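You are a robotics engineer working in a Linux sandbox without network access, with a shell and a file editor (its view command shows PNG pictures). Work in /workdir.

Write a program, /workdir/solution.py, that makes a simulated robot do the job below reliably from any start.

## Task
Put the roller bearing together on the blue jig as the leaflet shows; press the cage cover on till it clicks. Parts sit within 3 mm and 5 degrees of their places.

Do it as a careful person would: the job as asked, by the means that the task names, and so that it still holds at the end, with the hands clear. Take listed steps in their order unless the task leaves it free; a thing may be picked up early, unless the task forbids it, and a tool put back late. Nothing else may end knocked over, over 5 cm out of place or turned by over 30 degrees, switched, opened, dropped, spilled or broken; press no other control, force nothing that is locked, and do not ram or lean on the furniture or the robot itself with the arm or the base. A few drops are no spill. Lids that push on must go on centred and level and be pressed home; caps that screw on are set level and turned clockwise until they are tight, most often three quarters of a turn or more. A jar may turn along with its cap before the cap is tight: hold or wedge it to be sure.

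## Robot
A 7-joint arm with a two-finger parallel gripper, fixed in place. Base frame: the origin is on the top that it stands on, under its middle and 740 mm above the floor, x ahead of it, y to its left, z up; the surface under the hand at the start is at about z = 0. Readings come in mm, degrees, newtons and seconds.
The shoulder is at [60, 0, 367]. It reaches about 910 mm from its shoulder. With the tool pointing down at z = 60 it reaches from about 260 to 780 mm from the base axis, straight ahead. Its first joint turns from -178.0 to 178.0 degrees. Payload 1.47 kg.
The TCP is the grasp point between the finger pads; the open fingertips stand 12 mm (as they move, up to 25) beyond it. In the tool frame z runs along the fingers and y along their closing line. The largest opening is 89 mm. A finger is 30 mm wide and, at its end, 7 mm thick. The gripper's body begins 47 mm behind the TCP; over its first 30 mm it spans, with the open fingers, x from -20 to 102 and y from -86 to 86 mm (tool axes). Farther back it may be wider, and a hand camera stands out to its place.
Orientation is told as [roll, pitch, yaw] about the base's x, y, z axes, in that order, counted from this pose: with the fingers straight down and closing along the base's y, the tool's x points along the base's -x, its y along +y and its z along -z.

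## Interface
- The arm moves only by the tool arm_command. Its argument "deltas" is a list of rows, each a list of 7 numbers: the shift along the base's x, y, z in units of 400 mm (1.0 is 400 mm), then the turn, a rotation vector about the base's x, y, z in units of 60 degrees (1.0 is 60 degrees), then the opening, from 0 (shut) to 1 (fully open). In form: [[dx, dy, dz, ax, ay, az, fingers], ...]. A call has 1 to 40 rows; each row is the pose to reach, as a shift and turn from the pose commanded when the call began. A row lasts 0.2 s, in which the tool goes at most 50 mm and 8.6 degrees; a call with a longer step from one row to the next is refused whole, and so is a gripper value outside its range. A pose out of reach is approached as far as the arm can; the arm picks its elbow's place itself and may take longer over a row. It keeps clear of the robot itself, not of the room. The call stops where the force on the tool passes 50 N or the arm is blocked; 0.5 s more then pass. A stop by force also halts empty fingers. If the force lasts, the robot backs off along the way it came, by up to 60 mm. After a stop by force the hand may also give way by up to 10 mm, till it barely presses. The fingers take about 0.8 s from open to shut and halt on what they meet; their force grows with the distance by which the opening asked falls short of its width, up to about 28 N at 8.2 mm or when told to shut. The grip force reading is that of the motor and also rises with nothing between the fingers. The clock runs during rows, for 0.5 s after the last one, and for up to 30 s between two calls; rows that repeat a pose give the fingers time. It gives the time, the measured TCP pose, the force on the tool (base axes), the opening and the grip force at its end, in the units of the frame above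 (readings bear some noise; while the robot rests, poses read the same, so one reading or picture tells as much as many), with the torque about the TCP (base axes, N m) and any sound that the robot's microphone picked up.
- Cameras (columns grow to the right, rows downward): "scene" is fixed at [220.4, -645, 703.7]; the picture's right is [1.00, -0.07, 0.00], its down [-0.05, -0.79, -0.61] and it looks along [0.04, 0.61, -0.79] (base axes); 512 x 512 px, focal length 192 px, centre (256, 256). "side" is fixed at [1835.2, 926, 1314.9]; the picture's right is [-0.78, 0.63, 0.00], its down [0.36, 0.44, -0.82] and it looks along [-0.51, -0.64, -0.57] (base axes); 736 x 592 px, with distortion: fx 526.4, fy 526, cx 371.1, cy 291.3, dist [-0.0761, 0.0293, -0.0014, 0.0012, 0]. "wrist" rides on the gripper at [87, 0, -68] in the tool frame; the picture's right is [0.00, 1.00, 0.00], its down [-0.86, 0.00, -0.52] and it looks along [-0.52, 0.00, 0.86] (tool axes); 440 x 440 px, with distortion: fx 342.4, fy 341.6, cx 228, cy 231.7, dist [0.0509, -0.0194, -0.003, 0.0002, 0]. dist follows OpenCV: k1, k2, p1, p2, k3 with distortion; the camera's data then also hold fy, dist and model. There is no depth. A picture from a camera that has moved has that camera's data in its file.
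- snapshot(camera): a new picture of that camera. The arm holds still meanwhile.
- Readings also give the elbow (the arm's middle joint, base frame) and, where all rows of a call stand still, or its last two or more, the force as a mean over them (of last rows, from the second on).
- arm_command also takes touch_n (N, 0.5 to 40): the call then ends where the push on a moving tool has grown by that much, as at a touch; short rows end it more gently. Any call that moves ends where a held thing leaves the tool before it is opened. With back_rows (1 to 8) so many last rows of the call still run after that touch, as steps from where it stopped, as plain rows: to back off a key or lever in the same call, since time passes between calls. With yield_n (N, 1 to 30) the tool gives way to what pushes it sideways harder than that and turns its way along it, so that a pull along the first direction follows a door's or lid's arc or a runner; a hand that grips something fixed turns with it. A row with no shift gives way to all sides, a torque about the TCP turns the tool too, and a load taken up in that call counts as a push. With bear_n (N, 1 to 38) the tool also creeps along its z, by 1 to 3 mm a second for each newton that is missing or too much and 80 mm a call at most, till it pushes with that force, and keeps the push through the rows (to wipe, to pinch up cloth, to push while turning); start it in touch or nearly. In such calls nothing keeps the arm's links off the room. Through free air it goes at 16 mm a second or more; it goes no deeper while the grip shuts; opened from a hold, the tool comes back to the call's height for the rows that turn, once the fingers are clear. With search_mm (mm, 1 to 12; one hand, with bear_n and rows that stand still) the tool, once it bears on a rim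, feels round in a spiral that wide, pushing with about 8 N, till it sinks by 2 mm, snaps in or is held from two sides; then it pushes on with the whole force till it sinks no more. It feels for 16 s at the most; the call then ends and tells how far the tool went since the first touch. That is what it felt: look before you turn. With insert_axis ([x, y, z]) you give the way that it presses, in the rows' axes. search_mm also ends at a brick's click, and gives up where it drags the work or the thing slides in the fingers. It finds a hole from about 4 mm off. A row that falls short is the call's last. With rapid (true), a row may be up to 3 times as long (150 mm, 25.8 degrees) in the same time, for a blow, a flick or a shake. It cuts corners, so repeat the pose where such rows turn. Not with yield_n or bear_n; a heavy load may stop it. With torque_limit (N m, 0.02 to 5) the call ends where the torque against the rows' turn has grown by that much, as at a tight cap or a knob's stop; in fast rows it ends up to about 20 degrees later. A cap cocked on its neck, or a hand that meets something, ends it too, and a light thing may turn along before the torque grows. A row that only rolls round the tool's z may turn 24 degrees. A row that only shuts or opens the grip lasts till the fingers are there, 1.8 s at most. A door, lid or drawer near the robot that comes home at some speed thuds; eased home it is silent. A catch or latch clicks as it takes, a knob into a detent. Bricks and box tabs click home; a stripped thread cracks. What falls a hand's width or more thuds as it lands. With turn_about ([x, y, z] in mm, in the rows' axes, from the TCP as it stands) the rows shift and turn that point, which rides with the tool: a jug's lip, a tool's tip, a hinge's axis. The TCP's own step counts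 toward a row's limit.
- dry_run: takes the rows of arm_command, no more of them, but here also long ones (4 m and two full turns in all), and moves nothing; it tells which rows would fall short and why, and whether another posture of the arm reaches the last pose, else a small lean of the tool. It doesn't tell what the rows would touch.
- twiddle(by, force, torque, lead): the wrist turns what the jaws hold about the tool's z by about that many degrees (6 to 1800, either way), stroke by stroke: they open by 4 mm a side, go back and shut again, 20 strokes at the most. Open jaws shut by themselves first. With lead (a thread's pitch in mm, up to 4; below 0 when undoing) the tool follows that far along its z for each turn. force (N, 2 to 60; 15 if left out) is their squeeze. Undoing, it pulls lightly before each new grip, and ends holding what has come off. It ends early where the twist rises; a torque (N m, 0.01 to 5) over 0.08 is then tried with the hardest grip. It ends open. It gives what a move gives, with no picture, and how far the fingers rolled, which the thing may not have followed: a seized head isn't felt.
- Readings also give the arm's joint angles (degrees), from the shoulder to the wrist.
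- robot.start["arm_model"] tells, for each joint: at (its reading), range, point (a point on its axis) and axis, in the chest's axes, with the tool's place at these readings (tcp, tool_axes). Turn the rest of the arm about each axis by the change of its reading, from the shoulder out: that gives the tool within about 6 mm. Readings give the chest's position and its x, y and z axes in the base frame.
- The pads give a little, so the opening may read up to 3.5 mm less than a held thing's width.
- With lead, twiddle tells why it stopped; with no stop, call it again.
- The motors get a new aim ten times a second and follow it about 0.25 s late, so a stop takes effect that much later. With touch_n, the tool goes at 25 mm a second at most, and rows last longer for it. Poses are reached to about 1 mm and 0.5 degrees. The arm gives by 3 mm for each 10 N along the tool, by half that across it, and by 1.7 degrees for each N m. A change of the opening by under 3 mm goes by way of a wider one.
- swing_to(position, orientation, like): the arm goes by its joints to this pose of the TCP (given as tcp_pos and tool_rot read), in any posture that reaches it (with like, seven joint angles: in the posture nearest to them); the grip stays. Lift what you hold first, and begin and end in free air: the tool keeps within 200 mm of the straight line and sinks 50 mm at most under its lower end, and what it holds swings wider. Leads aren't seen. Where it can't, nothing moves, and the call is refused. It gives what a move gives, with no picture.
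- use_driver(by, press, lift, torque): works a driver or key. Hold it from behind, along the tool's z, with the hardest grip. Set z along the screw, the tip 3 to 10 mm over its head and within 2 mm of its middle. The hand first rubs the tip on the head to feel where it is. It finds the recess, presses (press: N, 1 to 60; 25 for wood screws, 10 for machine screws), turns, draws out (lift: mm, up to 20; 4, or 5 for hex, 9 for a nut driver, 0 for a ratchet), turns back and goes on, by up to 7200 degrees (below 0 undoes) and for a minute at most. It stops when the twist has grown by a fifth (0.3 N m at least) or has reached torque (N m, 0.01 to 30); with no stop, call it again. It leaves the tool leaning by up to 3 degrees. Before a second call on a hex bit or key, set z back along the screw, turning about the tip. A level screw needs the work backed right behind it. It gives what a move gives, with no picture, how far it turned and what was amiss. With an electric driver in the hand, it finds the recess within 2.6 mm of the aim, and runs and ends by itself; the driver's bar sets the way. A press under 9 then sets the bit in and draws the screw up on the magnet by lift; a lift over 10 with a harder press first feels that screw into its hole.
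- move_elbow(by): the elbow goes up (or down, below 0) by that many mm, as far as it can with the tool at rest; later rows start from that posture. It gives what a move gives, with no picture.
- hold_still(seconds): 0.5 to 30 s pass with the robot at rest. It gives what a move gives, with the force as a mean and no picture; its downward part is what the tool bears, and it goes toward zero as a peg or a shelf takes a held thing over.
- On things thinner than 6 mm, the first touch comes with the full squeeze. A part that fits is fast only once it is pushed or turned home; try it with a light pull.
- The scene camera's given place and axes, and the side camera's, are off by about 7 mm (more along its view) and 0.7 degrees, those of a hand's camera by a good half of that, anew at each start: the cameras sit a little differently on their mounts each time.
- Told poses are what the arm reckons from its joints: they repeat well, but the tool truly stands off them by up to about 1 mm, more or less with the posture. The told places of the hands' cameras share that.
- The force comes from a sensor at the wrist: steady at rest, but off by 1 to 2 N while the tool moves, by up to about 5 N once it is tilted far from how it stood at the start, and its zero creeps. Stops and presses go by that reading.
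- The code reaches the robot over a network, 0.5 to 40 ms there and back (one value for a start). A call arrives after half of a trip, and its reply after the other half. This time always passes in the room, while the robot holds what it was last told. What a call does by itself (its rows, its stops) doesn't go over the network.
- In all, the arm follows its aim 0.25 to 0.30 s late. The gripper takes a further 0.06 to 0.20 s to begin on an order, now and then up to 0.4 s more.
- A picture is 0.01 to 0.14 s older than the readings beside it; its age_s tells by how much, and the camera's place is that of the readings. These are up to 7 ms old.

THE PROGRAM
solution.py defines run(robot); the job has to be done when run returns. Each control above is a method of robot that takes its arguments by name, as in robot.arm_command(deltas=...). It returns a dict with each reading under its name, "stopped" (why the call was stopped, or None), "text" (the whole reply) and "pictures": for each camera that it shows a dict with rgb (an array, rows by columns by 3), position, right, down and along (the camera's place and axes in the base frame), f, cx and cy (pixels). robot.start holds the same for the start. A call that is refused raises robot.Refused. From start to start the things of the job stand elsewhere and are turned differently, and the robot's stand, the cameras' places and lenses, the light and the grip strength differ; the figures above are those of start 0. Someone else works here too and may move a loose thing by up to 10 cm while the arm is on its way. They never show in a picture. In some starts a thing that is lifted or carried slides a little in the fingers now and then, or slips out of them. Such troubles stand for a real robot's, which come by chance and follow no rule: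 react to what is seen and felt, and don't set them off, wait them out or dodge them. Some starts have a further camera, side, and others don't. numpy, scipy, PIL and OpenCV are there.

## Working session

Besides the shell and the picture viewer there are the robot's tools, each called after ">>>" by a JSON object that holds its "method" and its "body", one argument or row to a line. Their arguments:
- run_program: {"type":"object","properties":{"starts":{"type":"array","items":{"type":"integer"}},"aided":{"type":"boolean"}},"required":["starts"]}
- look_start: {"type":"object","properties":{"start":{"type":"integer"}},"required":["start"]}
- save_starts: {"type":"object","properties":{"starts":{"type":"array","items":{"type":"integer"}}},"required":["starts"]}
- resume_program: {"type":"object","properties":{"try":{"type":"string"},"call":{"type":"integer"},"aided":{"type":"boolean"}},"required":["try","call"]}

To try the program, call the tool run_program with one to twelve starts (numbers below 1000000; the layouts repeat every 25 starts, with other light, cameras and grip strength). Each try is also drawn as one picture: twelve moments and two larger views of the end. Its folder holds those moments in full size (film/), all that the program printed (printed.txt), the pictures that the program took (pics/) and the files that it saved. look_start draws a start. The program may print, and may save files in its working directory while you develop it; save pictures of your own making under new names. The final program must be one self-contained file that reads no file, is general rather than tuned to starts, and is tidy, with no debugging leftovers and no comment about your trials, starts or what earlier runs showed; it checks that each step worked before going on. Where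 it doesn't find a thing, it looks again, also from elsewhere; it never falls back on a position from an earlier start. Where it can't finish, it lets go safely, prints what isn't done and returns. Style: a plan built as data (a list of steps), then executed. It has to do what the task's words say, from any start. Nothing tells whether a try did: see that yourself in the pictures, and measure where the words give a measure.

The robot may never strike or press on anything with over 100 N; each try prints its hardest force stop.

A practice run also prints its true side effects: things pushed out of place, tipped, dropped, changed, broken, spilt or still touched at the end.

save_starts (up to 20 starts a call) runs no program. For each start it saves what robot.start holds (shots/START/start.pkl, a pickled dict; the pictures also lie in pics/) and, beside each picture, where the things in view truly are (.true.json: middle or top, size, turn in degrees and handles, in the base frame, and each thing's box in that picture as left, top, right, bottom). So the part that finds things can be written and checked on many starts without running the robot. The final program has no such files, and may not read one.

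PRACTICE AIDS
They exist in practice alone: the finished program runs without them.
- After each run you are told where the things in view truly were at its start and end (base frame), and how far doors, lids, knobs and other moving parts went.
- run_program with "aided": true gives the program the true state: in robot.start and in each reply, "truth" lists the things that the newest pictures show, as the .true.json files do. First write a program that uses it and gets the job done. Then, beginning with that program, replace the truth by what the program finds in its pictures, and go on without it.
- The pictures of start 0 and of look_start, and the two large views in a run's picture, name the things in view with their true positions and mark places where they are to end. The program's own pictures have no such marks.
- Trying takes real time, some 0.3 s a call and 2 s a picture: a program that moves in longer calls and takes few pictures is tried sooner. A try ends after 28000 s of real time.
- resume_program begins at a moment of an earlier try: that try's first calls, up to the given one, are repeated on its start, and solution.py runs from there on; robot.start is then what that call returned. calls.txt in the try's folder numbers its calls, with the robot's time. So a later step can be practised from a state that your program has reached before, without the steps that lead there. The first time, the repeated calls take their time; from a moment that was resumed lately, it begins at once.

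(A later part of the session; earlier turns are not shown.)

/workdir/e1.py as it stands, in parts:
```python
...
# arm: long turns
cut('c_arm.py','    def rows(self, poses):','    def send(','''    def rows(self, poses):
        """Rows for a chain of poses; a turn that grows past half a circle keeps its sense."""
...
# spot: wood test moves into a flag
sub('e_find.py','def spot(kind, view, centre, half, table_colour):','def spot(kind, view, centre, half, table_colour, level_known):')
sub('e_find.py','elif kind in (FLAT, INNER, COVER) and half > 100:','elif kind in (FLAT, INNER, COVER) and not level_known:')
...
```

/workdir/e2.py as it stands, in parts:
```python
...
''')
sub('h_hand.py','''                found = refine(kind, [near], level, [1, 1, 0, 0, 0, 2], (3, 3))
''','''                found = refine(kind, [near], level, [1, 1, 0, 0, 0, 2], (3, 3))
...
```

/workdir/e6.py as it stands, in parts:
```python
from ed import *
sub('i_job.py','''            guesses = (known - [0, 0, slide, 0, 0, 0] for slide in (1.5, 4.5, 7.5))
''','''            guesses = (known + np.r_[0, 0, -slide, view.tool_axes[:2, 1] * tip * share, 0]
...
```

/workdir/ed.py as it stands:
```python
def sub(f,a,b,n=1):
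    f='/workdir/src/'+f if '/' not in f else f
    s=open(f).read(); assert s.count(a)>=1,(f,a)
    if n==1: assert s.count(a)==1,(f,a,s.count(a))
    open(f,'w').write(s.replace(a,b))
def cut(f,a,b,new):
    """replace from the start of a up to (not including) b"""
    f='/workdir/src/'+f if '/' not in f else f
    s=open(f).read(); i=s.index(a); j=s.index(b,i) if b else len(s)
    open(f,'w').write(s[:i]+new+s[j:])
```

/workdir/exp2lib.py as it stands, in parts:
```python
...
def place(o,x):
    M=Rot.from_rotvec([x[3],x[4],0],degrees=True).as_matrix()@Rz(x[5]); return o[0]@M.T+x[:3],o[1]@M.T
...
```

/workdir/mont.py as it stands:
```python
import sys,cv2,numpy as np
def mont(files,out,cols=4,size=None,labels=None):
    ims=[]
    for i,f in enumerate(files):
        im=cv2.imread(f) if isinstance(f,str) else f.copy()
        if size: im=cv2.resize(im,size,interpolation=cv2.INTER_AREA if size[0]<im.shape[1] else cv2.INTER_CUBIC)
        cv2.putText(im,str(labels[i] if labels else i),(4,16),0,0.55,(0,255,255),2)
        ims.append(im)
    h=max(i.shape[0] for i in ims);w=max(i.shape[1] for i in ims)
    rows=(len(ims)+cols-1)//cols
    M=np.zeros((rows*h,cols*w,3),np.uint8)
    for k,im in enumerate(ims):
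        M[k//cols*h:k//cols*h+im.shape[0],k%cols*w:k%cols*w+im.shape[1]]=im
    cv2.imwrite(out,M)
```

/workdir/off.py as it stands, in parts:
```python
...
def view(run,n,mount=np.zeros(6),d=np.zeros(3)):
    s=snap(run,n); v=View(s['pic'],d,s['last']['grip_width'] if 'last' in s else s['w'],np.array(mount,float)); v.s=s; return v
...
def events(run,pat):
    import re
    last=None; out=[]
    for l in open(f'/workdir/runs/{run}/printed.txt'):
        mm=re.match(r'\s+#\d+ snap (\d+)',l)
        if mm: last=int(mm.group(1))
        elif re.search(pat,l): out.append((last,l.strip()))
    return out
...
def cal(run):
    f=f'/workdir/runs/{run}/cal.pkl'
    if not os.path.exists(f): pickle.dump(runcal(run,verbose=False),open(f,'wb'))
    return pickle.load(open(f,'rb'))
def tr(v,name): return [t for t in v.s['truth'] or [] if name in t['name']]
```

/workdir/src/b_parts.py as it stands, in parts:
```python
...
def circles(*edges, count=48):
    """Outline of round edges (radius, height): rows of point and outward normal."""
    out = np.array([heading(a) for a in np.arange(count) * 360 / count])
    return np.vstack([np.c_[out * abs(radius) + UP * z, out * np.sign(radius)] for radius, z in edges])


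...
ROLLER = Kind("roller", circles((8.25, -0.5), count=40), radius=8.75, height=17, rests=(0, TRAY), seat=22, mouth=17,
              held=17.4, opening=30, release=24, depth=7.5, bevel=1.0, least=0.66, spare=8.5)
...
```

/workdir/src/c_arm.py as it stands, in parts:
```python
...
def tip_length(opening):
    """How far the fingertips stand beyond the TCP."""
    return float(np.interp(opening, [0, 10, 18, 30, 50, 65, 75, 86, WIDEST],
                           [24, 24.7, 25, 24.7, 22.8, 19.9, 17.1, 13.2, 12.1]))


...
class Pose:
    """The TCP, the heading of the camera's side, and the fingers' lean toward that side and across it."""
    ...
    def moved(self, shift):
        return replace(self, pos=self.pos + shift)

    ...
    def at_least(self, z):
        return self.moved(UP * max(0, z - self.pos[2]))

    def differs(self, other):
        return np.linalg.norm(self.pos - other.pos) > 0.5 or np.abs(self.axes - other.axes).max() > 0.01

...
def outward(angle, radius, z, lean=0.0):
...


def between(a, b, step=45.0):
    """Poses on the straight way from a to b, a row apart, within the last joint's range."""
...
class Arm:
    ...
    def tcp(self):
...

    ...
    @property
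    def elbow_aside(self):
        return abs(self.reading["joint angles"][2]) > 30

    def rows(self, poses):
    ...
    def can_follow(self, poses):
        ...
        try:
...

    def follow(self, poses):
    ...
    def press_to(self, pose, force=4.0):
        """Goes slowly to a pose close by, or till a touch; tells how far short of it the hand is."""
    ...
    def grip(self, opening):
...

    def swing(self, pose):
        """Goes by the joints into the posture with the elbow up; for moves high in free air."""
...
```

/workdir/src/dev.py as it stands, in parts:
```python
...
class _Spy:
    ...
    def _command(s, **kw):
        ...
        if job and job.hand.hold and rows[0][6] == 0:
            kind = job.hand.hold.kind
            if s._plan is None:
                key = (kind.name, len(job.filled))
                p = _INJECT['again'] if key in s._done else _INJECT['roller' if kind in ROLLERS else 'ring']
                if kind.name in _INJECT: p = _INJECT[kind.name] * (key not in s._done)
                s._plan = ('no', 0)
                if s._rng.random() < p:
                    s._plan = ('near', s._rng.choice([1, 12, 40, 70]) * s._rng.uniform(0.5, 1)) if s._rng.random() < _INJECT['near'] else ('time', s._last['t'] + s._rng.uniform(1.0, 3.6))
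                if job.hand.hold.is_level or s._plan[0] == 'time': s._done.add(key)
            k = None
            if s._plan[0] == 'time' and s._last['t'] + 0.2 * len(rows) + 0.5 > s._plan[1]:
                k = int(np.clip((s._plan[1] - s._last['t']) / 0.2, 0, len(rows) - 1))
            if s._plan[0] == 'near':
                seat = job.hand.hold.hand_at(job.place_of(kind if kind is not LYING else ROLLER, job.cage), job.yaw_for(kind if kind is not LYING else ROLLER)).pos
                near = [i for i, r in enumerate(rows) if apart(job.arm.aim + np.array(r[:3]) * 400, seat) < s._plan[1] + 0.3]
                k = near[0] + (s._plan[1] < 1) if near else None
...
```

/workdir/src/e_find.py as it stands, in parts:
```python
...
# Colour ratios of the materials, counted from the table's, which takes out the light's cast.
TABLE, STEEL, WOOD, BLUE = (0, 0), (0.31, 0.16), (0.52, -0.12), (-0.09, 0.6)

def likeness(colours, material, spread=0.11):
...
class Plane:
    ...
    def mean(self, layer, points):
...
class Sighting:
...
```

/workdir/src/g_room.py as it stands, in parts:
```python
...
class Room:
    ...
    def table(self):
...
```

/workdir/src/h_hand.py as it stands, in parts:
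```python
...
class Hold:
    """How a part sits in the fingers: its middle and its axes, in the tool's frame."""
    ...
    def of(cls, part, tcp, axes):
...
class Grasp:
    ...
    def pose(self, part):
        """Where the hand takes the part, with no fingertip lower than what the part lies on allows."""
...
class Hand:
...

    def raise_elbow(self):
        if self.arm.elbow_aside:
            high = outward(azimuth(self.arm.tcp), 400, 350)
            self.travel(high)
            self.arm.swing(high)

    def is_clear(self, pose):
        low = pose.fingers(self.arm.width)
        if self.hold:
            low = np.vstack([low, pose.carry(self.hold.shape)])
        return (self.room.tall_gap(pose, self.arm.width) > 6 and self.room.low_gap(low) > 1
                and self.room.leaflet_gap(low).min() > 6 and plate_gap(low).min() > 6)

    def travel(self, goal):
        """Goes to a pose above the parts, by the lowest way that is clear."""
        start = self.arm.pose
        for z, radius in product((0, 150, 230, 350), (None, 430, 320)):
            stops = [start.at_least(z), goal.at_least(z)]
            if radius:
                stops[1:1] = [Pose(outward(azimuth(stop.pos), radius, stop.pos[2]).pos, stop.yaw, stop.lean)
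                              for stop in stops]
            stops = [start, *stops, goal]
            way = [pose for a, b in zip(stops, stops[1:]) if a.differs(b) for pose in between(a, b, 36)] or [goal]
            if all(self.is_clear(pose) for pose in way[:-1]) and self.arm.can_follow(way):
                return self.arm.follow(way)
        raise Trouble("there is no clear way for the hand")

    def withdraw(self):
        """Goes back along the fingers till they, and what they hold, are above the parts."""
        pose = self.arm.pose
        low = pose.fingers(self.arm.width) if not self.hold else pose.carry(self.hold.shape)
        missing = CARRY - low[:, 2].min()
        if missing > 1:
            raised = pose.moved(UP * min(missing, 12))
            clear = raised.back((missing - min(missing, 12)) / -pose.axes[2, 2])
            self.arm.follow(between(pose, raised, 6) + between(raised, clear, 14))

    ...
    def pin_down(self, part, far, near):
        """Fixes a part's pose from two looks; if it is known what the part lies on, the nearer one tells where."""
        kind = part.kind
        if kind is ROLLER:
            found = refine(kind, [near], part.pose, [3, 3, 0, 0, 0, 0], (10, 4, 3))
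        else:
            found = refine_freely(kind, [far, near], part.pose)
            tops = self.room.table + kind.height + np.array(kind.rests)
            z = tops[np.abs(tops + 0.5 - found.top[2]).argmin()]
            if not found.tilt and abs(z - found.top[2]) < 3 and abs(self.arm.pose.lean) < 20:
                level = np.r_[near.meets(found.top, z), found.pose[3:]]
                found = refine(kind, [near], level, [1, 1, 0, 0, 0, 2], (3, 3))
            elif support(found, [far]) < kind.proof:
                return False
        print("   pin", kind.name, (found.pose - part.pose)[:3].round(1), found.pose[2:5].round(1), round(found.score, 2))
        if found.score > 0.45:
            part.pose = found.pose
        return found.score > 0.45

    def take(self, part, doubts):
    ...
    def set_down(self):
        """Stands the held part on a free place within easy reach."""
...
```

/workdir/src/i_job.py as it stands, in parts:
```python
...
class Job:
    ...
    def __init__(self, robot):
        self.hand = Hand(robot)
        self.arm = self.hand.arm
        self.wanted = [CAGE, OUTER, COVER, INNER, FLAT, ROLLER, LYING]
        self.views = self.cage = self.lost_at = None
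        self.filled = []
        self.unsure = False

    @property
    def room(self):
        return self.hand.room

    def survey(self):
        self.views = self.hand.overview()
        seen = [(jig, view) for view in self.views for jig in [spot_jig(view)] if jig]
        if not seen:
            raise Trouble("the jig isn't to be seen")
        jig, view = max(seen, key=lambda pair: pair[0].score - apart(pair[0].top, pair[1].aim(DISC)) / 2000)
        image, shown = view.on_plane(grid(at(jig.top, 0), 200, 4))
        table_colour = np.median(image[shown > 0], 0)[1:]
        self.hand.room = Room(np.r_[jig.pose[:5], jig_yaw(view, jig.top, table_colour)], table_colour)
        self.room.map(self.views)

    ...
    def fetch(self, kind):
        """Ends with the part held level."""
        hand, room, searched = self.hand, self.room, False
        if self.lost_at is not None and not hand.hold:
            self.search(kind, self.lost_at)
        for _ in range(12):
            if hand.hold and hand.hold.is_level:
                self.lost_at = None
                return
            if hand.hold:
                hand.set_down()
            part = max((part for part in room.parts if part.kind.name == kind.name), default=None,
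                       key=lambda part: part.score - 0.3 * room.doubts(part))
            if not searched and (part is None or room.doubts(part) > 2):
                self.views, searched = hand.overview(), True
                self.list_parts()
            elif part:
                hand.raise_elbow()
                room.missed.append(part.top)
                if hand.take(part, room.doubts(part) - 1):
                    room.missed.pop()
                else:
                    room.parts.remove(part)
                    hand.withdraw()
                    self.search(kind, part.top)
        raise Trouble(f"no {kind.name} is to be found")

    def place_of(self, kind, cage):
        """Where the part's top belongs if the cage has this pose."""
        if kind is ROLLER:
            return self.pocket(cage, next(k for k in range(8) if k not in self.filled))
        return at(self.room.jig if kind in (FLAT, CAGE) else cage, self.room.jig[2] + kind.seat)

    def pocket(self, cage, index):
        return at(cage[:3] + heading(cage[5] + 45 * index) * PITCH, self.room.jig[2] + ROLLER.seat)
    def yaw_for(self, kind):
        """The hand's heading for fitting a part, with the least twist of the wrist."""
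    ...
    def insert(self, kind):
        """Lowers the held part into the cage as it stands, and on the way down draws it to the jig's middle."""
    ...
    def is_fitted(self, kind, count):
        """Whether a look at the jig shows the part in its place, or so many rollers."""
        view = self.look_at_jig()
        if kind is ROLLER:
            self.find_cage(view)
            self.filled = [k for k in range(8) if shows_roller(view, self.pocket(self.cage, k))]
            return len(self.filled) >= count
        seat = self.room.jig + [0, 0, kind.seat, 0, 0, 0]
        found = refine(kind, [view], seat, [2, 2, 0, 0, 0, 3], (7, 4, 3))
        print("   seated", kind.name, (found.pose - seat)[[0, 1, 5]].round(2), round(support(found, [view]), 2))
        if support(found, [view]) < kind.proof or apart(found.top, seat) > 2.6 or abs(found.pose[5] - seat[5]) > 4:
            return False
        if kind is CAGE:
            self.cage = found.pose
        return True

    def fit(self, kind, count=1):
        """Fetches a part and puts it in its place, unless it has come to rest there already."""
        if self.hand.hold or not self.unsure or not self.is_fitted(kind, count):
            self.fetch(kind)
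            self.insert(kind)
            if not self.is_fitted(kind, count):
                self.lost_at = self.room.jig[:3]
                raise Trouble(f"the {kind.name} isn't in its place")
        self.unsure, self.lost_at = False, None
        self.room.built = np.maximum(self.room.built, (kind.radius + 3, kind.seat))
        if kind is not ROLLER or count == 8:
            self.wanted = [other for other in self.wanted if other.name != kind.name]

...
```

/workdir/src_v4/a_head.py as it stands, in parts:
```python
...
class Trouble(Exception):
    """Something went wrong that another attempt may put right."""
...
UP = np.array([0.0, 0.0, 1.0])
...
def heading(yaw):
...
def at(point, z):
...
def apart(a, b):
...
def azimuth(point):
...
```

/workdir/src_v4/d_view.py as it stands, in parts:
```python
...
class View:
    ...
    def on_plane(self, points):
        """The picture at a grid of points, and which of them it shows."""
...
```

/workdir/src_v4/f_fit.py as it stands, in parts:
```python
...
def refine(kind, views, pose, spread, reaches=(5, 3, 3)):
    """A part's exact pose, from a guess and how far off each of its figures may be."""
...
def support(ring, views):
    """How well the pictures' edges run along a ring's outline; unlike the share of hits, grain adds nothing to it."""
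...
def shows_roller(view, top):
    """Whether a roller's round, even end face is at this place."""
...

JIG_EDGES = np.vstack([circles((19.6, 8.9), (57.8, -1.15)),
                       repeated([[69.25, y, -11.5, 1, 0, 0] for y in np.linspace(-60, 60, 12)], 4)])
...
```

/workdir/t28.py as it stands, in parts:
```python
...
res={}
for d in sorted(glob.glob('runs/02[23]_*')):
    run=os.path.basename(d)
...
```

View /workdir/v/a.png

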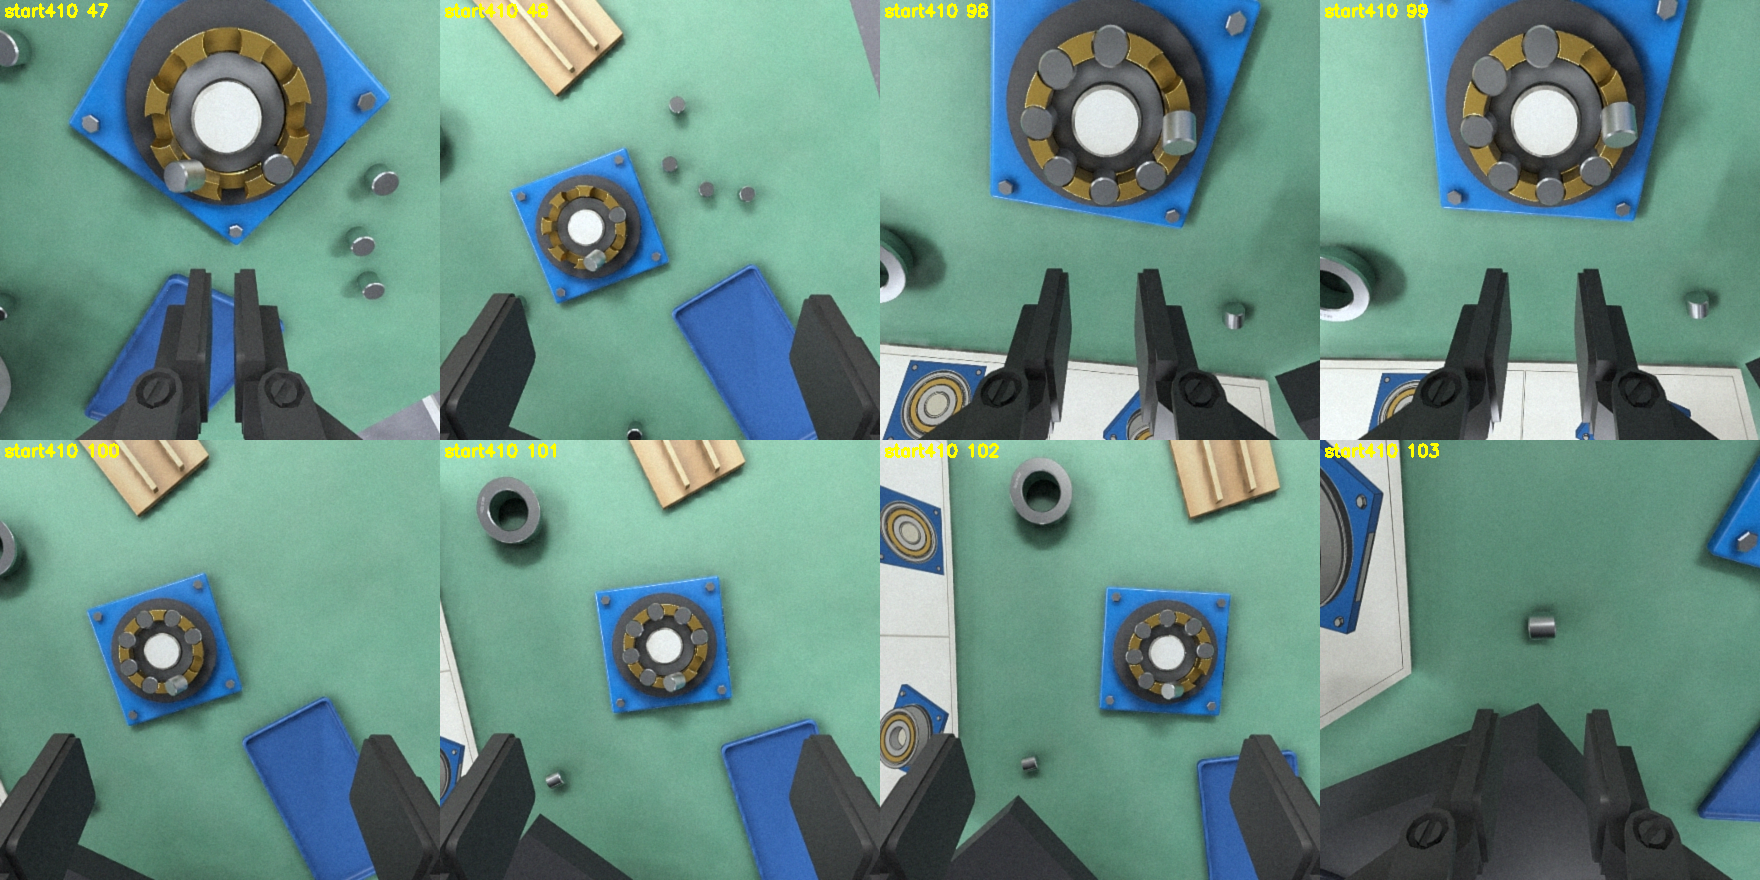

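```bash
cd /workdir && cat > t36.py <<'EOF'
from off import *
import re
E,F,B=[],[],[]
for d in sorted(glob.glob('runs/03[23]_*')+glob.glob('runs/022_*')):
    run=os.path.basename(d)
    if not os.path.exists(d+'/snap_33.pkl'): continue
    off,jig,m,tc=cal(run)
    for n,l in events(run,'   cage '):
        v=view(run,n,m,off)
        if v.tcp[2]<140: continue
        a=[float(x) for x in re.findall(r'\[([^\]]*)\]',l)[0].split()]
        cage=jig+[a[0],a[1],22,0,0,a[2]]
        R=tr(v,'roller')
        for k in range(8):
            top=at(cage[:3]+heading(cage[5]+45*k)*37.5,jig[2]+22)
            pts=top-UP*17+circles((1,0),(3,0),count=12)[:,:3]
            im,sh=v.on_plane(pts[None]); c=im[0,:,1:]-tc
            val=(round(float(np.median(c[:,0]-c[:,1])),2),np.median(c,0).round(2).tolist(),run[-3:],n,k)
            near=[t for t in R if apart(t['centre'],top)<14]
            (E if not near else F if near[0]['centre'][2]<38 and near[0]['tilt']%180<5 else B).append(val)
print(len(E),sorted(E)[:8],sorted(E)[-1]); print(len(F),sorted(F)[-5:]); print(len(B),sorted(B))
EOF
timeout 570 python t36.py 2>&1 | cut -c1-900
```

```text
817 [(0.79, [0.5, -0.3100000023841858], '324', 58, 4), (0.8, [0.5199999809265137, -0.2800000011920929], '324', 46, 1), (0.82, [0.5, -0.30000001192092896], '324', 54, 3), (0.82, [0.5299999713897705, -0.33000001311302185], '410', 117, 7), (0.84, [0.5099999904632568, -0.30000001192092896], '324', 62, 4), (0.85, [0.5099999904632568, -0.3400000035762787], '324', 46, 3), (0.85, [0.5299999713897705, -0.3400000035762787], '410', 129, 7), (0.85, [0.5299999713897705, -0.3100000023841858], '324', 50, 2)] (1.29, [0.6200000047683716, -0.6700000166893005], '410', 44, 4)
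1023 [(1.06, [0.550000011920929, -0.5099999904632568], '324', 50, 7), (1.06, [0.550000011920929, -0.5099999904632568], '324', 58, 2), (1.06, [0.550000011920929, -0.5], '324', 46, 7), (1.07, [0.550000011920929, -0.5199999809265137], '324', 54, 0), (1.07, [0.5600000023841858, -0.5099999904632568], '324', 66, 0)]
16 [(0.16, [0.2800000011920929, 0.10999999940395355], '410', 58, 6), (0.18, [0.3199999928474426, 0.14000000059604645], '410', 86, 6), (0.2, [0.3199999928474426, 0.11999999731779099], '410', 99, 6), (0.21, [0.3100000023841858, 0.10000000149011612], '410', 75, 6), (0.22, [0.3400000035762787, 0.11999999731779099], '410', 54, 6), (0.23, [0.3199999928474426, 0.09000000357627869], '410', 68, 6), (0.23, [0.33000001311302185, 0.10000000149011612], '410', 98, 6), (0.24, [0.3400000035762787, 0.10000000149011612], '410', 61, 6), (0.24, [0.3499999940395355, 0.10999999940395355], '410', 47, 6), (0.26, [0.3499999940395355, 0.09000000357627869], '410', 72, 6), (0.26, [0.36000001430511475, 0.09000000357627869], '410', 83, 6), (0.84, [0.5, -0.3499999940395355], '410', 117, 6), (0.84, [0.5, -0.3400000035762787], '410', 140, 6), (0.84, [0.5, -0.3400000035762787], '410', 162, 6), (0.85, [0.5, -0.34999999403
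```

```bash
cd /workdir && cat > e7.py <<'EOF'
from ed import *
sub('e_find.py','TABLE, STEEL, WOOD, BLUE = (0, 0), (0.31, 0.16), (0.52, -0.12), (-0.09, 0.6)','TABLE, STEEL, BRASS, WOOD, BLUE = (0, 0), (0.31, 0.16), (0.55, -0.45), (0.52, -0.12), (-0.09, 0.6)')
sub('f_fit.py','''JIG_EDGES = np.vstack(''','''def shows_floor(view, top, table_colour):
    """Whether nothing hides the brass floor of the pocket whose mouth is at this place."""
    floor, _ = view.on_plane(top + circles((2, -ROLLER.height), (4, -ROLLER.height))[None, :, :3])
    colours = floor[0, :, 1:] - table_colour
    return np.mean(likeness(colours, BRASS, 1) > likeness(colours, STEEL, 1)) > 0.75


JIG_EDGES = np.vstack(''')
EOF
python e7.py; python - <<'EOF'
s=open('/workdir/t36.py').read()
s=s.replace("circles((1,0),(3,0),count=12)","circles((2,0),(4,0))").replace("val=(round(float(np.median(c[:,0]-c[:,1])),2),np.median(c,0).round(2).tolist(),","val=(round(float(np.mean(likeness(c,BRASS,1)>likeness(c,STEEL,1))),2),")
open('/workdir/t36.py','w').write(s)
EOF
timeout 570 python t36.py 2>&1 | cut -c1-700
```

```text
817 [(0.7, '324', 62, 4), (0.88, '324', 46, 1), (0.9, '227', 46, 7), (0.9, '324', 58, 4), (0.91, '227', 67, 7), (0.91, '412', 62, 3), (0.92, '322', 43, 7), (0.92, '412', 49, 3)] (1.0, '412', 84, 7)
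1023 [(1.0, '410', 140, 5), (1.0, '410', 151, 3), (1.0, '410', 151, 5), (1.0, '410', 162, 3), (1.0, '410', 162, 5)]
16 [(0.0, '410', 47, 6), (0.0, '410', 54, 6), (0.0, '410', 58, 6), (0.0, '410', 61, 6), (0.0, '410', 68, 6), (0.0, '410', 72, 6), (0.0, '410', 75, 6), (0.0, '410', 86, 6), (0.0, '410', 98, 6), (0.0, '410', 99, 6), (0.32, '410', 83, 6), (0.9, '410', 140, 6), (0.91, '410', 117, 6), (1.0, '410', 129, 6), (1.0, '410', 151, 6), (1.0, '410', 162, 6)]
```

```bash
cd /workdir && cat > e8.py <<'EOF'
from ed import *
sub('f_fit.py','likeness(colours, STEEL, 1)) > 0.75','likeness(colours, STEEL, 1)) > 0.6')
sub('c_arm.py','''    def elbow_aside(self):
        return abs(self.reading["joint angles"][2]) > 30
''','''    def is_wound(self):
        """Whether the elbow has strayed sideways or the wrist has flipped over."""
        joints = self.reading["joint angles"]
        return abs(joints[2]) > 30 or abs(joints[4]) > 90
''')
cut('h_hand.py','    def raise_elbow(self):','    def is_clear(','')
cut('h_hand.py','    def travel(self, goal):','    def withdraw(','''    def way_to(self, goal):
        """The lowest clear way to a pose above the parts that the arm can follow, or None."""
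        start = self.arm.pose
        for z, radius in product((0, 150, 230, 350), (None, 430, 320)):
            stops = [start.at_least(z), goal.at_least(z)]
            if radius:
                stops[1:1] = [Pose(outward(azimuth(stop.pos), radius, stop.pos[2]).pos, stop.yaw, stop.lean)
                              for stop in stops]
            stops = [start, *stops, goal]
            way = [pose for a, b in zip(stops, stops[1:]) if a.differs(b) for pose in between(a, b, 36)] or [goal]
            if all(self.is_clear(pose) for pose in way[:-1]) and self.arm.can_follow(way):
                return way
        return None

    def unwind(self):
        """Swings the arm back into its plain posture, high above the table."""
        here = self.arm.pose
        high = outward(azimuth(here.pos), 400, 350)
        way = self.way_to(high) or self.way_to(replace(high, yaw=here.yaw)) or self.way_to(here.at_least(350))
        if way:
            self.arm.follow(way)
            self.arm.swing(high)

    def travel(self, goal):
        way = self.way_to(goal)
        if not way:
            self.unwind()
            way = self.way_to(goal)
        if not way:
            raise Trouble("there is no clear way for the hand")
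        self.arm.follow(way)

''')
sub('i_job.py','''                hand.raise_elbow()
''','''                if self.arm.is_wound:
                    hand.unwind()
''')
sub('i_job.py','''        self.filled = []
''','''        self.filled, self.blocked = [], []      # the cage's pockets with a roller standing in or lying on them
''')
sub('i_job.py','''            return self.pocket(cage, next(k for k in range(8) if k not in self.filled))
''','''            return self.pocket(cage, self.next_pocket)
''')
sub('i_job.py','''    def survey(self):''','''    @property
    def next_pocket(self):
        return next(k for k in (*self.blocked, *range(8)) if k not in self.filled)

    def survey(self):''')
sub('i_job.py','''        hand.set_down()
        raise Trouble(f"the {kind.name} doesn't go in as it is held")
''','''        hand.set_down()
        if kind is ROLLER:
            self.blocked = [self.next_pocket]
        raise Trouble(f"the {kind.name} doesn't go in as it is held")

    def clear_pocket(self):
        """Lifts off a roller that lies across the next pocket, and puts it on the table."""
        hand, arm = self.hand, self.arm
        top = self.place_of(ROLLER, self.cage)
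        grasp = Pose(top + UP * (tip_length(ROLLER.held) - 6), self.yaw_for(ROLLER))
        self.blocked.pop(0)
        arm.grip(ROLLER.opening + 8)
        hand.travel(grasp.moved(UP * 35))
        arm.press_to(grasp)
        arm.grip(0)
        if abs(arm.width - ROLLER.held - 2) < 5:
            hand.hold = Hold.of(Sighting(np.r_[top + UP * 10, 0, 0, 0], 1.0, ROLLER), arm.tcp, arm.axes)
            hand.withdraw()
            hand.set_down()
        else:
            arm.grip(arm.width + 8)
            hand.withdraw()
            self.lost_at = self.room.jig[:3]
''')
sub('i_job.py','''            self.filled = [k for k in range(8) if shows_roller(view, self.pocket(self.cage, k))]
''','''            pockets = [self.pocket(self.cage, k) for k in range(8)]
            self.filled = [k for k in range(8) if shows_roller(view, pockets[k])]
            self.blocked = [k for k in range(8) if k not in self.filled
                            and (k in self.blocked or not shows_floor(view, pockets[k], self.room.table_colour))]
''')
sub('i_job.py','''            self.fetch(kind)
            self.insert(kind)
''','''            if self.blocked and not self.hand.hold:
                self.clear_pocket()
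            self.fetch(kind)
            self.insert(kind)
''')
EOF
python e8.py; ./mk.sh; ./sh.sh 033_start404 124 140 140; ./sh.sh 033_start408 524 534 140; python pv.py 033_start404:39,40,41 033_start408:112,113
```

```text
1533 solution.py
  #126 8  t170.2 [308.0 26.7 141.9] [-0.1 0.0 -164.9] F[-0.3 -0.1 0.3] w30.3 g0.0 J[14 -20 -10 173 -8 27 -4]  
  #127 snap 39
  #128 5  t171.9 [309.2 27.1 66.5] [-0.1 -0.1 -164.9] F[-0.2 -0.3 0.2] w30.3 g0.1 J[15 6 -5 171 14 3 -19]  
  #129 snap 40
   pin roller [-1.3 -0.1  0. ] [21.3  0.   0. ] 0.65
  #130 4  t173.3 [307.3 27.6 49.9] [-0.1 -0.1 -164.9] F[-0.2 -0.4 0.0] w30.3 g0.0 J[7 12 4 170 18 -2 -21]  
  #131 4  t174.7 [308.3 26.8 49.4] [-0.1 -0.1 -164.9] F[-0.3 -0.3 0.2] w30.3 g0.1 J[7 12 4 170 18 -3 -22]  
  #132 4  t176.1 [308.1 27.1 49.4] [-0.1 -0.1 -164.9] F[-0.2 -0.2 0.2] w30.3 g0.0 J[7 12 4 170 18 -2 -22]  
  #133 5 {'touch_n': 4.0} t177.6 [307.4 26.6 39.2] [-0.1 -0.1 -164.9] F[-0.1 -0.2 0.3] w30.3 g0.1 J[5 16 6 170 17 -6 -21]  
  #134 1  t178.8 [307.4 26.6 39.2] [-0.1 -0.1 -164.9] F[0.1 -0.4 0.2] w0.0 g20.5 J[5 16 6 170 17 -6 -21]  
stand roller 1 in a pocket: the fingers didn't close on the roller
  #135 1  t180.0 [307.3 26.6 39.1] [-0.1 -0.1 -164.9] F[-0.2 -0.2 0.3] w8.1 g0.0 J[5 16 6 170 17 -6 -21]  
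  #136 6  t181.8 [307.1 26.9 83.1] [0.0 0.0 -165.0] F[-0.3 -0.2 -0.1] w8.1 g0.0 J[23 0 -16 173 0 7 -9]  
  #138 8  t183.9 [488.0 163.6 157.4] [0.1 0.0 -149.5] F[-0.2 -0.5 -0.1] w8.1 g0.1 J[28 14 -7 131 3 35 -12]  
  #139 snap 41
   cage [0.83 0.41 0.33] 0.97
  #140 1  t185.2 [487.9 163.5 157.3] [0.1 0.1 -149.5] F[-0.3 -0.3 0.0] w30.0 g0.0 J[28 14 -7 131 3 35 -12]  
  #524 9  t611.9 [599.2 135.6 141.7] [0.1 0.1 149.8] F[0.0 0.2 0.3] w30.4 g0.1 J[18 31 -5 108 3 42 42]  
  #525 snap 112
  #528 4  t613.7 [628.2 110.3 129.1] [-0.1 -17.6 140.0] F[0.1 0.5 0.3] w30.4 g0.1 J[7 44 -1 86 15 64 38]  
  #529 snap 113
  #530 4  t615.3 [609.0 123.4 57.4] [0.0 -17.9 138.4] F[0.1 0.2 0.4] w30.4 g0.0 J[8 49 0 90 17 54 38]  
  #531 4  t616.7 [606.0 125.8 43.6] [0.0 -17.9 138.4] F[-0.3 -0.6 0.5] w30.4 g0.1 J[8 50 0 91 17 52 38]  
  #532 7 {'touch_n': 4.0} t618.4 [603.2 128.1 35.7] [-0.1 -17.9 138.5] F[-0.5 0.6 1.1] w30.4 g0.0 J[8 51 0 91 17 51 38] STOP 6 touch
stand roller 8 in a pocket: a finger met something on its way round the roller
  #533 6  t620.2 [613.2 120.1 85.1] [0.0 -17.9 138.5] F[0.1 0.4 -0.1] w30.4 g0.0 J[8 46 0 90 16 57 38]  
```

View /workdir/v/a.png

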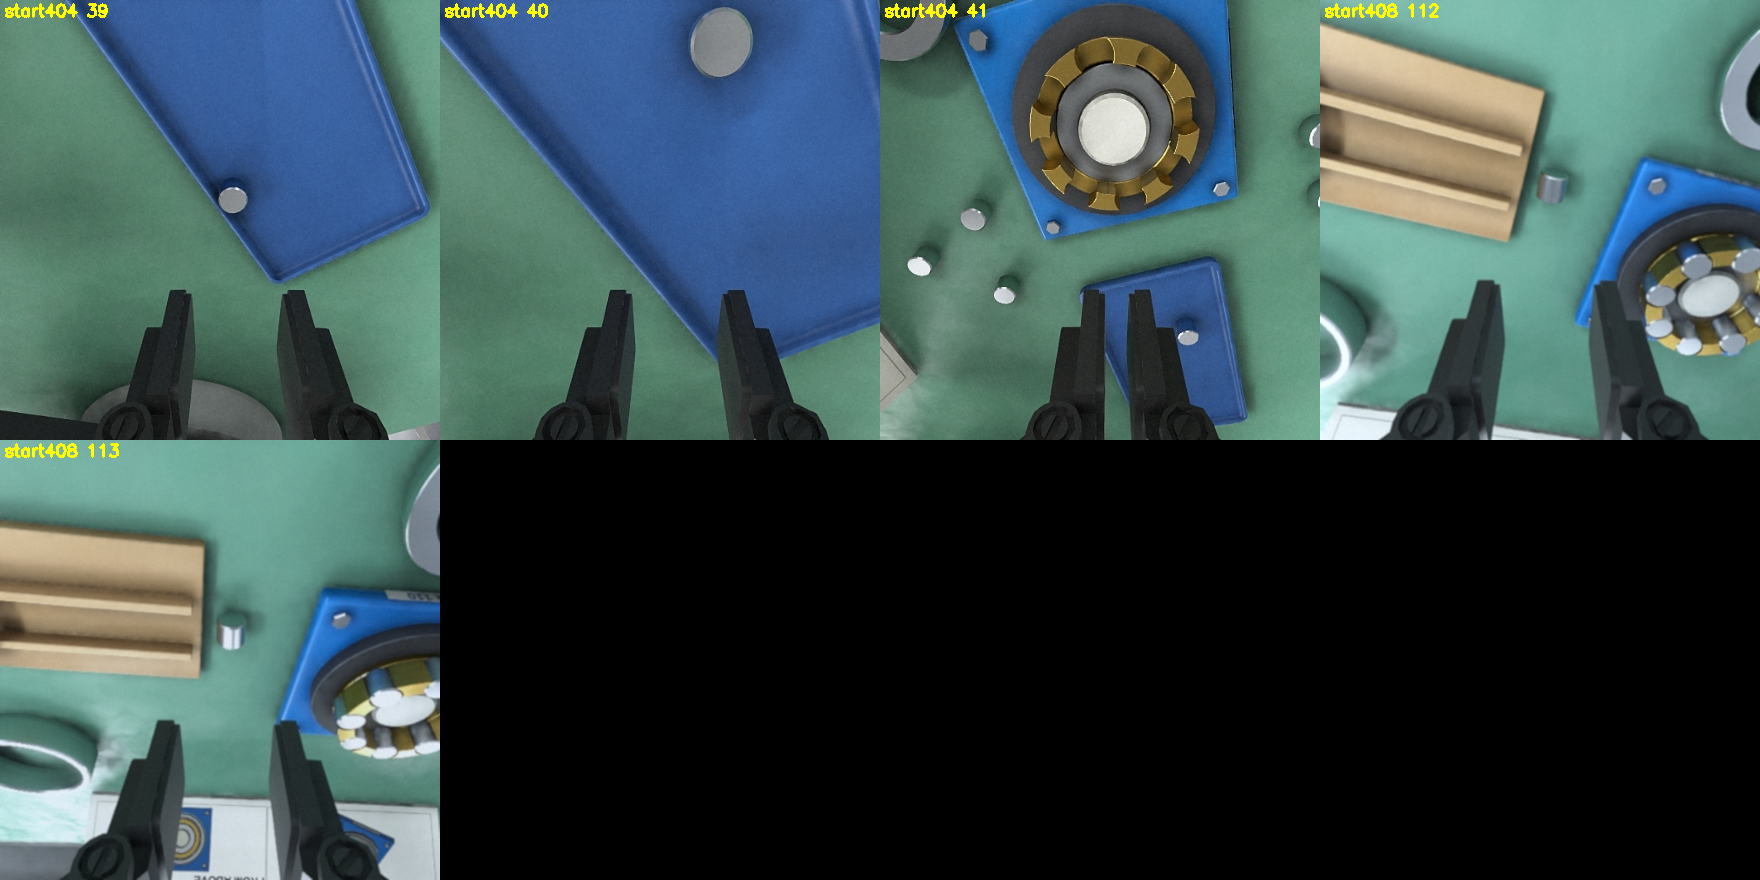

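```bash
cd /workdir && cat > t37.py <<'EOF'
from off import *
R=[]
for d in sorted(glob.glob('runs/03[23]_*')):
    run=os.path.basename(d); off,jig,m,tc=cal(run)
    for n,l in events(run,'   pin roller'):
        far,near=view(run,n-1,m,off),view(run,n,m,off)
        ts=tr(far,'roller')
        if not ts: continue
        t=min(ts,key=lambda t:apart(t['centre'],near.tcp+near.tool_axes[:,2]*50))
        f=refine(ROLLER,[far],np.r_[t['centre'][:2],t['foot_top_z'][1]+jig[2]-22,0,0,0],[3,3,0,0,0,0],(10,4,3))
        f=refine(ROLLER,[near],f.pose,[3,3,0,0,0,0],(10,4,3))
        R.append((round(support(f,[near]),2),round(support(f,[far]),2),round(f.score,2),run[-3:],n))
print(len(R),sorted(R)[:8]); print(sorted(R,key=lambda r:r[1])[:5])
EOF
timeout 570 python t37.py 2>&1 | cut -c1-700
```

```text
146 [(0.11, 0.81, 0.72, '404', 40), (0.67, 0.86, 0.97, '315', 41), (0.71, 0.88, 0.85, '408', 77), (0.73, 0.82, 0.88, '315', 43), (0.73, 0.85, 0.88, '408', 63), (0.73, 0.9, 0.9, '315', 51), (0.73, 0.92, 0.85, '412', 41), (0.75, 0.91, 0.97, '315', 75)]
[(0.11, 0.81, 0.72, '404', 40), (0.73, 0.82, 0.88, '315', 43), (0.85, 0.84, 0.95, '318', 66), (0.84, 0.84, 0.93, '320', 58), (0.81, 0.85, 0.95, '320', 50)]
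```

```bash
cd /workdir && cat > e9.py <<'EOF'
from ed import *
sub('h_hand.py','''found.pose[2:5].round(1), round(found.score, 2))
        if found.score > 0.45:
            part.pose = found.pose
        return found.score > 0.45
''','''found.pose[2:5].round(1), round(support(found, [near]), 2))
        if support(found, [near]) < 0.33:
            return False
        part.pose = found.pose
        return True
''')
sub('i_job.py','''            hand.withdraw()
        hand.set_down()
        if kind is ROLLER:
            self.blocked = [self.next_pocket]
''','''            hand.withdraw()
        else:
            self.blocked = [self.next_pocket] if kind is ROLLER else []
        hand.set_down()
''')
EOF
python e9.py; sed -i "s/runs\/02\[23\]_\*/runs\/03[23]_*/; s/tilt=\[float.*/tilt=[float(x) for x in re.findall(r'\\\\[([^\\\\]]*)\\\\]',l)[1].split()][1:]/" t28.py; timeout 560 python t28.py 2>&1 | cut -c1-400; sed -i 's/^_INJECT = .*/_INJECT = dict(ring=0.0, roller=0.45, again=0.0, near=1.0, salt=3)/; s/s._rng.choice(\[1, 12, 40, 70\])/s._rng.choice([12, 25, 50, 80])/' src/dev.py && ./mk.sh
```

```text
flat steel ring 18 [(0.74, 0.71, 13, '319', 48), (0.87, 0.85, 0, '315', 33), (0.89, 0.83, 0, '408', 33), (0.89, 0.84, 0, '319', 33), (0.89, 0.85, 0, '401', 33)] [(0.89, 0.86, 21, '319', 39), (0.74, 0.71, 13, '319', 48)]
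pronged cage 16 [(0.81, 0.84, 0, '317', 37), (0.83, 0.83, 0, '408', 37), (0.81, 0.85, 0, '319', 52), (0.82, 0.86, 0, '401', 37), (0.82, 0.86, 0, '410', 37)] []
ribbed inner ring 12 [(0.9, 0.76, 0, '318', 83), (0.89, 0.81, 0, '408', 155), (0.91, 0.82, 0, '320', 82), (0.87, 0.87, 0, '317', 75), (0.91, 0.83, 0, '322', 73)] []
cage cover 27 [(0.84, 0.81, 0, '412', 101), (0.87, 0.81, 0, '317', 85), (0.85, 0.84, 0, '317', 79), (0.87, 0.83, 0, '320', 92), (0.86, 0.85, 0, '320', 86)] [(0.88, 0.89, 19, '319', 105), (0.91, 0.88, 19, '319', 111), (0.88, 0.84, 19, '408', 165)]
large outer ring 15 [(0.81, 0.49, 0, '315', 91), (0.83, 0.49, 0, '315', 89), (0.82, 0.51, 0, '408', 169), (0.84, 0.53, 0, '412', 107), (0.84, 0.54, 0, '319', 123)] []
1534 solution.py
```

>>> {"method": "run_program", "body": {
  "starts": [402,410,413,421],
  "aided": true
}}

```text
start 402: the program ran to its end; ended at 1499 s after 1335 calls; force stops 1, the hardest at 50 N; side effects: none; picture: runs/034_start402/film.png
truly, at the start (base frame, mm): flat steel ring middle [667.0, 232.0, 21.0], turned 37.0 degrees; pronged cage middle [416.0, 217.0, 11.0], turned 134.0 degrees; ribbed inner ring middle [535.0, 351.0, 11.0], turned -157.0 degrees; large outer ring middle [672.0, 459.0, 14.0], turned 49.0 degrees; bearing roller middle [234.0, 90.0, 9.0], turned 132.0 degrees; bearing roller middle [294.0, 8.0, 9.0], turned 60.0 degrees; bearing roller middle [632.0, -41.0, 9.0], turned -154.0 degrees; bearing roller middle [452.0, -249.0, 9.0], turned 167.0 degrees; bearing roller middle [402.0, -95.0, 13.0], turned -123.0 degrees; cage cover middle [759.0, 301.0, 20.0], turned 37.0 degrees; shallow tray middle [376.0, -58.0, 6.0], turned 45.0 degrees
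truly, at the end (base frame, mm): flat steel ring middle [523.0, 113.0, 25.0], turned 23.0 degrees; pronged cage middle [522.0, 111.0, 33.0], turned 158.0 degrees; ribbed inner ring middle [535.0, 351.0, 11.0], turned -157.0 degrees; large outer ring middle [672.0, 459.0, 14.0], turned 49.0 degrees; bearing roller middle [488.0, 97.0, 36.0], turned 78.0 degrees; bearing roller middle [488.0, 125.0, 36.0], turned -81.0 degrees; bearing roller middle [512.0, 87.0, 36.0], turned 98.0 degrees; bearing roller middle [508.0, 146.0, 36.0], turned -141.0 degrees; bearing roller middle [532.0, -20.0, 9.0], turned 79.0 degrees; cage cover middle [759.0, 301.0, 20.0], turned 37.0 degrees; shallow tray middle [378.0, -54.0, 6.0], turned 45.0 degrees; leaflet middle [288.0, 346.0, 133.0], turned 48.0 degrees; ring rest middle [719.0, 271.0, 9.0], turned 37.0 degrees

start 410: the program ran to its end; ended at 1067 s after 953 calls; force stops 0; side effects: none; picture: runs/034_start410/film.png
truly, at the start (base frame, mm): flat steel ring middle [528.0, 332.0, 21.0], turned 65.0 degrees; pronged cage middle [272.0, 352.0, 11.0], turned -11.0 degrees; ribbed inner ring middle [358.0, 434.0, 11.0], turned -153.0 degrees; large outer ring middle [476.0, 572.0, 14.0], turned 153.0 degrees; bearing roller middle [448.0, 166.0, 9.0], turned -83.0 degrees; bearing roller middle [439.0, 117.0, 9.0], turned -107.0 degrees; bearing roller middle [453.0, 73.0, 9.0], turned -3.0 degrees; bearing roller middle [509.0, 185.0, 9.0], turned -144.0 degrees; cage cover middle [576.0, 436.0, 20.0], turned 65.0 degrees; shallow tray middle [276.0, -27.0, 6.0], turned 55.0 degrees; ring rest middle [555.0, 391.0, 9.0], turned 65.0 degrees
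truly, at the end (base frame, mm): flat steel ring middle [346.0, 219.0, 25.0], turned 52.0 degrees; pronged cage middle [342.0, 221.0, 36.0], turned 117.0 degrees; ribbed inner ring middle [358.0, 434.0, 11.0], turned -153.0 degrees; large outer ring middle [476.0, 572.0, 14.0], turned 153.0 degrees; bearing roller middle [249.0, 280.0, 9.0], turned -179.0 degrees; bearing roller middle [354.0, 258.0, 38.0], turned 13.0 degrees; bearing roller middle [319.0, 215.0, 36.0], turned 105.0 degrees; bearing roller middle [388.0, 148.0, 9.0], turned 48.0 degrees; bearing roller middle [340.0, 242.0, 39.0], turned -140.0 degrees; bearing roller middle [306.0, 233.0, 36.0], turned -99.0 degrees; bearing roller middle [325.0, 255.0, 36.0], turned 13.0 degrees; bearing roller middle [498.0, 208.0, 9.0], turned -152.0 degrees; cage cover middle [576.0, 436.0, 20.0], turned 65.0 degrees; ring rest middle [555.0, 391.0, 9.0], turned 65.0 degrees; shallow tray middle [276.0, -27.0, 6.0], turned 55.0 degrees; leaflet middle [109.0, 454.0, 133.0], turned 48.0 degrees

start 413: the program ran to its end; ended at 1114 s after 925 calls; force stops 0; side effects: none; picture: runs/034_start413/film.png
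truly, at the start (base frame, mm): flat steel ring middle [640.0, 110.0, 21.0], turned 61.0 degrees; pronged cage middle [243.0, 116.0, 11.0], turned 3.0 degrees; ribbed inner ring middle [434.0, 311.0, 11.0], turned -99.0 degrees; large outer ring middle [589.0, 445.0, 14.0], turned 171.0 degrees; bearing roller middle [526.0, -28.0, 9.0], turned 3.0 degrees; bearing roller middle [400.0, -9.0, 13.0], turned -127.0 degrees; bearing roller middle [376.0, 200.0, 9.0], turned -129.0 degrees; bearing roller middle [324.0, -194.0, 9.0], turned -106.0 degrees; bearing roller middle [496.0, 261.0, 9.0], turned 144.0 degrees; bearing roller middle [553.0, 49.0, 9.0], turned -86.0 degrees; bearing roller middle [371.0, 129.0, 9.0], turned -129.0 degrees; cage cover middle [694.0, 211.0, 20.0], turned 61.0 degrees; shallow tray middle [341.0, -23.0, 6.0], turned 45.0 degrees
truly, at the end (base frame, mm): flat steel ring middle [488.0, 149.0, 25.0], turned 78.0 degrees; pronged cage middle [488.0, 149.0, 33.0], turned -44.0 degrees; ribbed inner ring middle [434.0, 311.0, 11.0], turned -99.0 degrees; large outer ring middle [589.0, 445.0, 14.0], turned 171.0 degrees; bearing roller middle [497.0, 128.0, 41.0], turned 11.0 degrees; bearing roller middle [514.0, 124.0, 36.0], turned -81.0 degrees; bearing roller middle [461.0, 176.0, 36.0], turned 139.0 degrees; bearing roller middle [525.0, 150.0, 36.0], turned -69.0 degrees; bearing roller middle [487.0, 186.0, 36.0], turned -75.0 degrees; bearing roller middle [514.0, 176.0, 36.0], turned 26.0 degrees; bearing roller middle [486.0, 142.0, 42.0], turned 44.0 degrees; bearing roller middle [451.0, 149.0, 36.0], turned -24.0 degrees; cage cover middle [694.0, 211.0, 20.0], turned 61.0 degrees; shallow tray middle [341.0, -22.0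, 6.0], turned 45.0 degrees; ring rest middle [671.0, 167.0, 9.0], turned 61.0 degrees; leaflet middle [273.0, 401.0, 133.0], turned 46.0 degrees

start 421: the program ran to its end; ended at 1016 s after 866 calls; force stops 0; side effects: none; picture: runs/034_start421/film.png
truly, at the start (base frame, mm): flat steel ring middle [588.0, -280.0, 21.0], turned -15.0 degrees; pronged cage middle [188.0, -23.0, 11.0], turned 59.0 degrees; ribbed inner ring middle [506.0, -100.0, 11.0], turned 7.0 degrees; large outer ring middle [773.0, -134.0, 14.0], turned 4.0 degrees; bearing roller middle [409.0, -116.0, 9.0], turned -23.0 degrees; bearing roller middle [306.0, -400.0, 9.0], turned -71.0 degrees; bearing roller middle [208.0, -281.0, 13.0], turned -3.0 degrees; bearing roller middle [264.0, -457.0, 9.0], turned -170.0 degrees; bearing roller middle [204.0, -456.0, 9.0], turned 85.0 degrees; cage cover middle [699.0, -310.0, 20.0], turned -15.0 degrees; leaflet middle [518.0, 89.0, 133.0], turned 2.0 degrees; ring rest middle [651.0, -297.0, 9.0], turned -15.0 degrees
truly, at the end (base frame, mm): flat steel ring middle [450.0, -240.0, 25.0], turned -46.0 degrees; pronged cage middle [450.0, -241.0, 33.0], turned 0.0 degrees; ribbed inner ring middle [506.0, -100.0, 11.0], turned 7.0 degrees; large outer ring middle [773.0, -134.0, 14.0], turned 4.0 degrees; bearing roller middle [476.0, -215.0, 36.0], turned -23.0 degrees; bearing roller middle [449.0, -279.0, 36.0], turned 76.0 degrees; bearing roller middle [449.0, -205.0, 36.0], turned -8.0 degrees; bearing roller middle [487.0, -241.0, 36.0], turned -33.0 degrees; bearing roller middle [412.0, -242.0, 36.0], turned 160.0 degrees; bearing roller middle [423.0, -215.0, 36.0], turned 17.0 degrees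; bearing roller middle [423.0, -268.0, 36.0], turned 115.0 degrees; bearing roller middle [445.0, -226.0, 42.0], turned -81.0 degrees; cage cover middle [699.0, -310.0, 20.0], turned -15.0 degrees; shallow tray middle [225.0, -256.0, 6.0], turned 0.0 degrees; leaflet middle [518.0, 89.0, 133.0], turned 2.0 degrees; ring rest middle [651.0, -297.0, 9.0], turned -15.0 degrees
```

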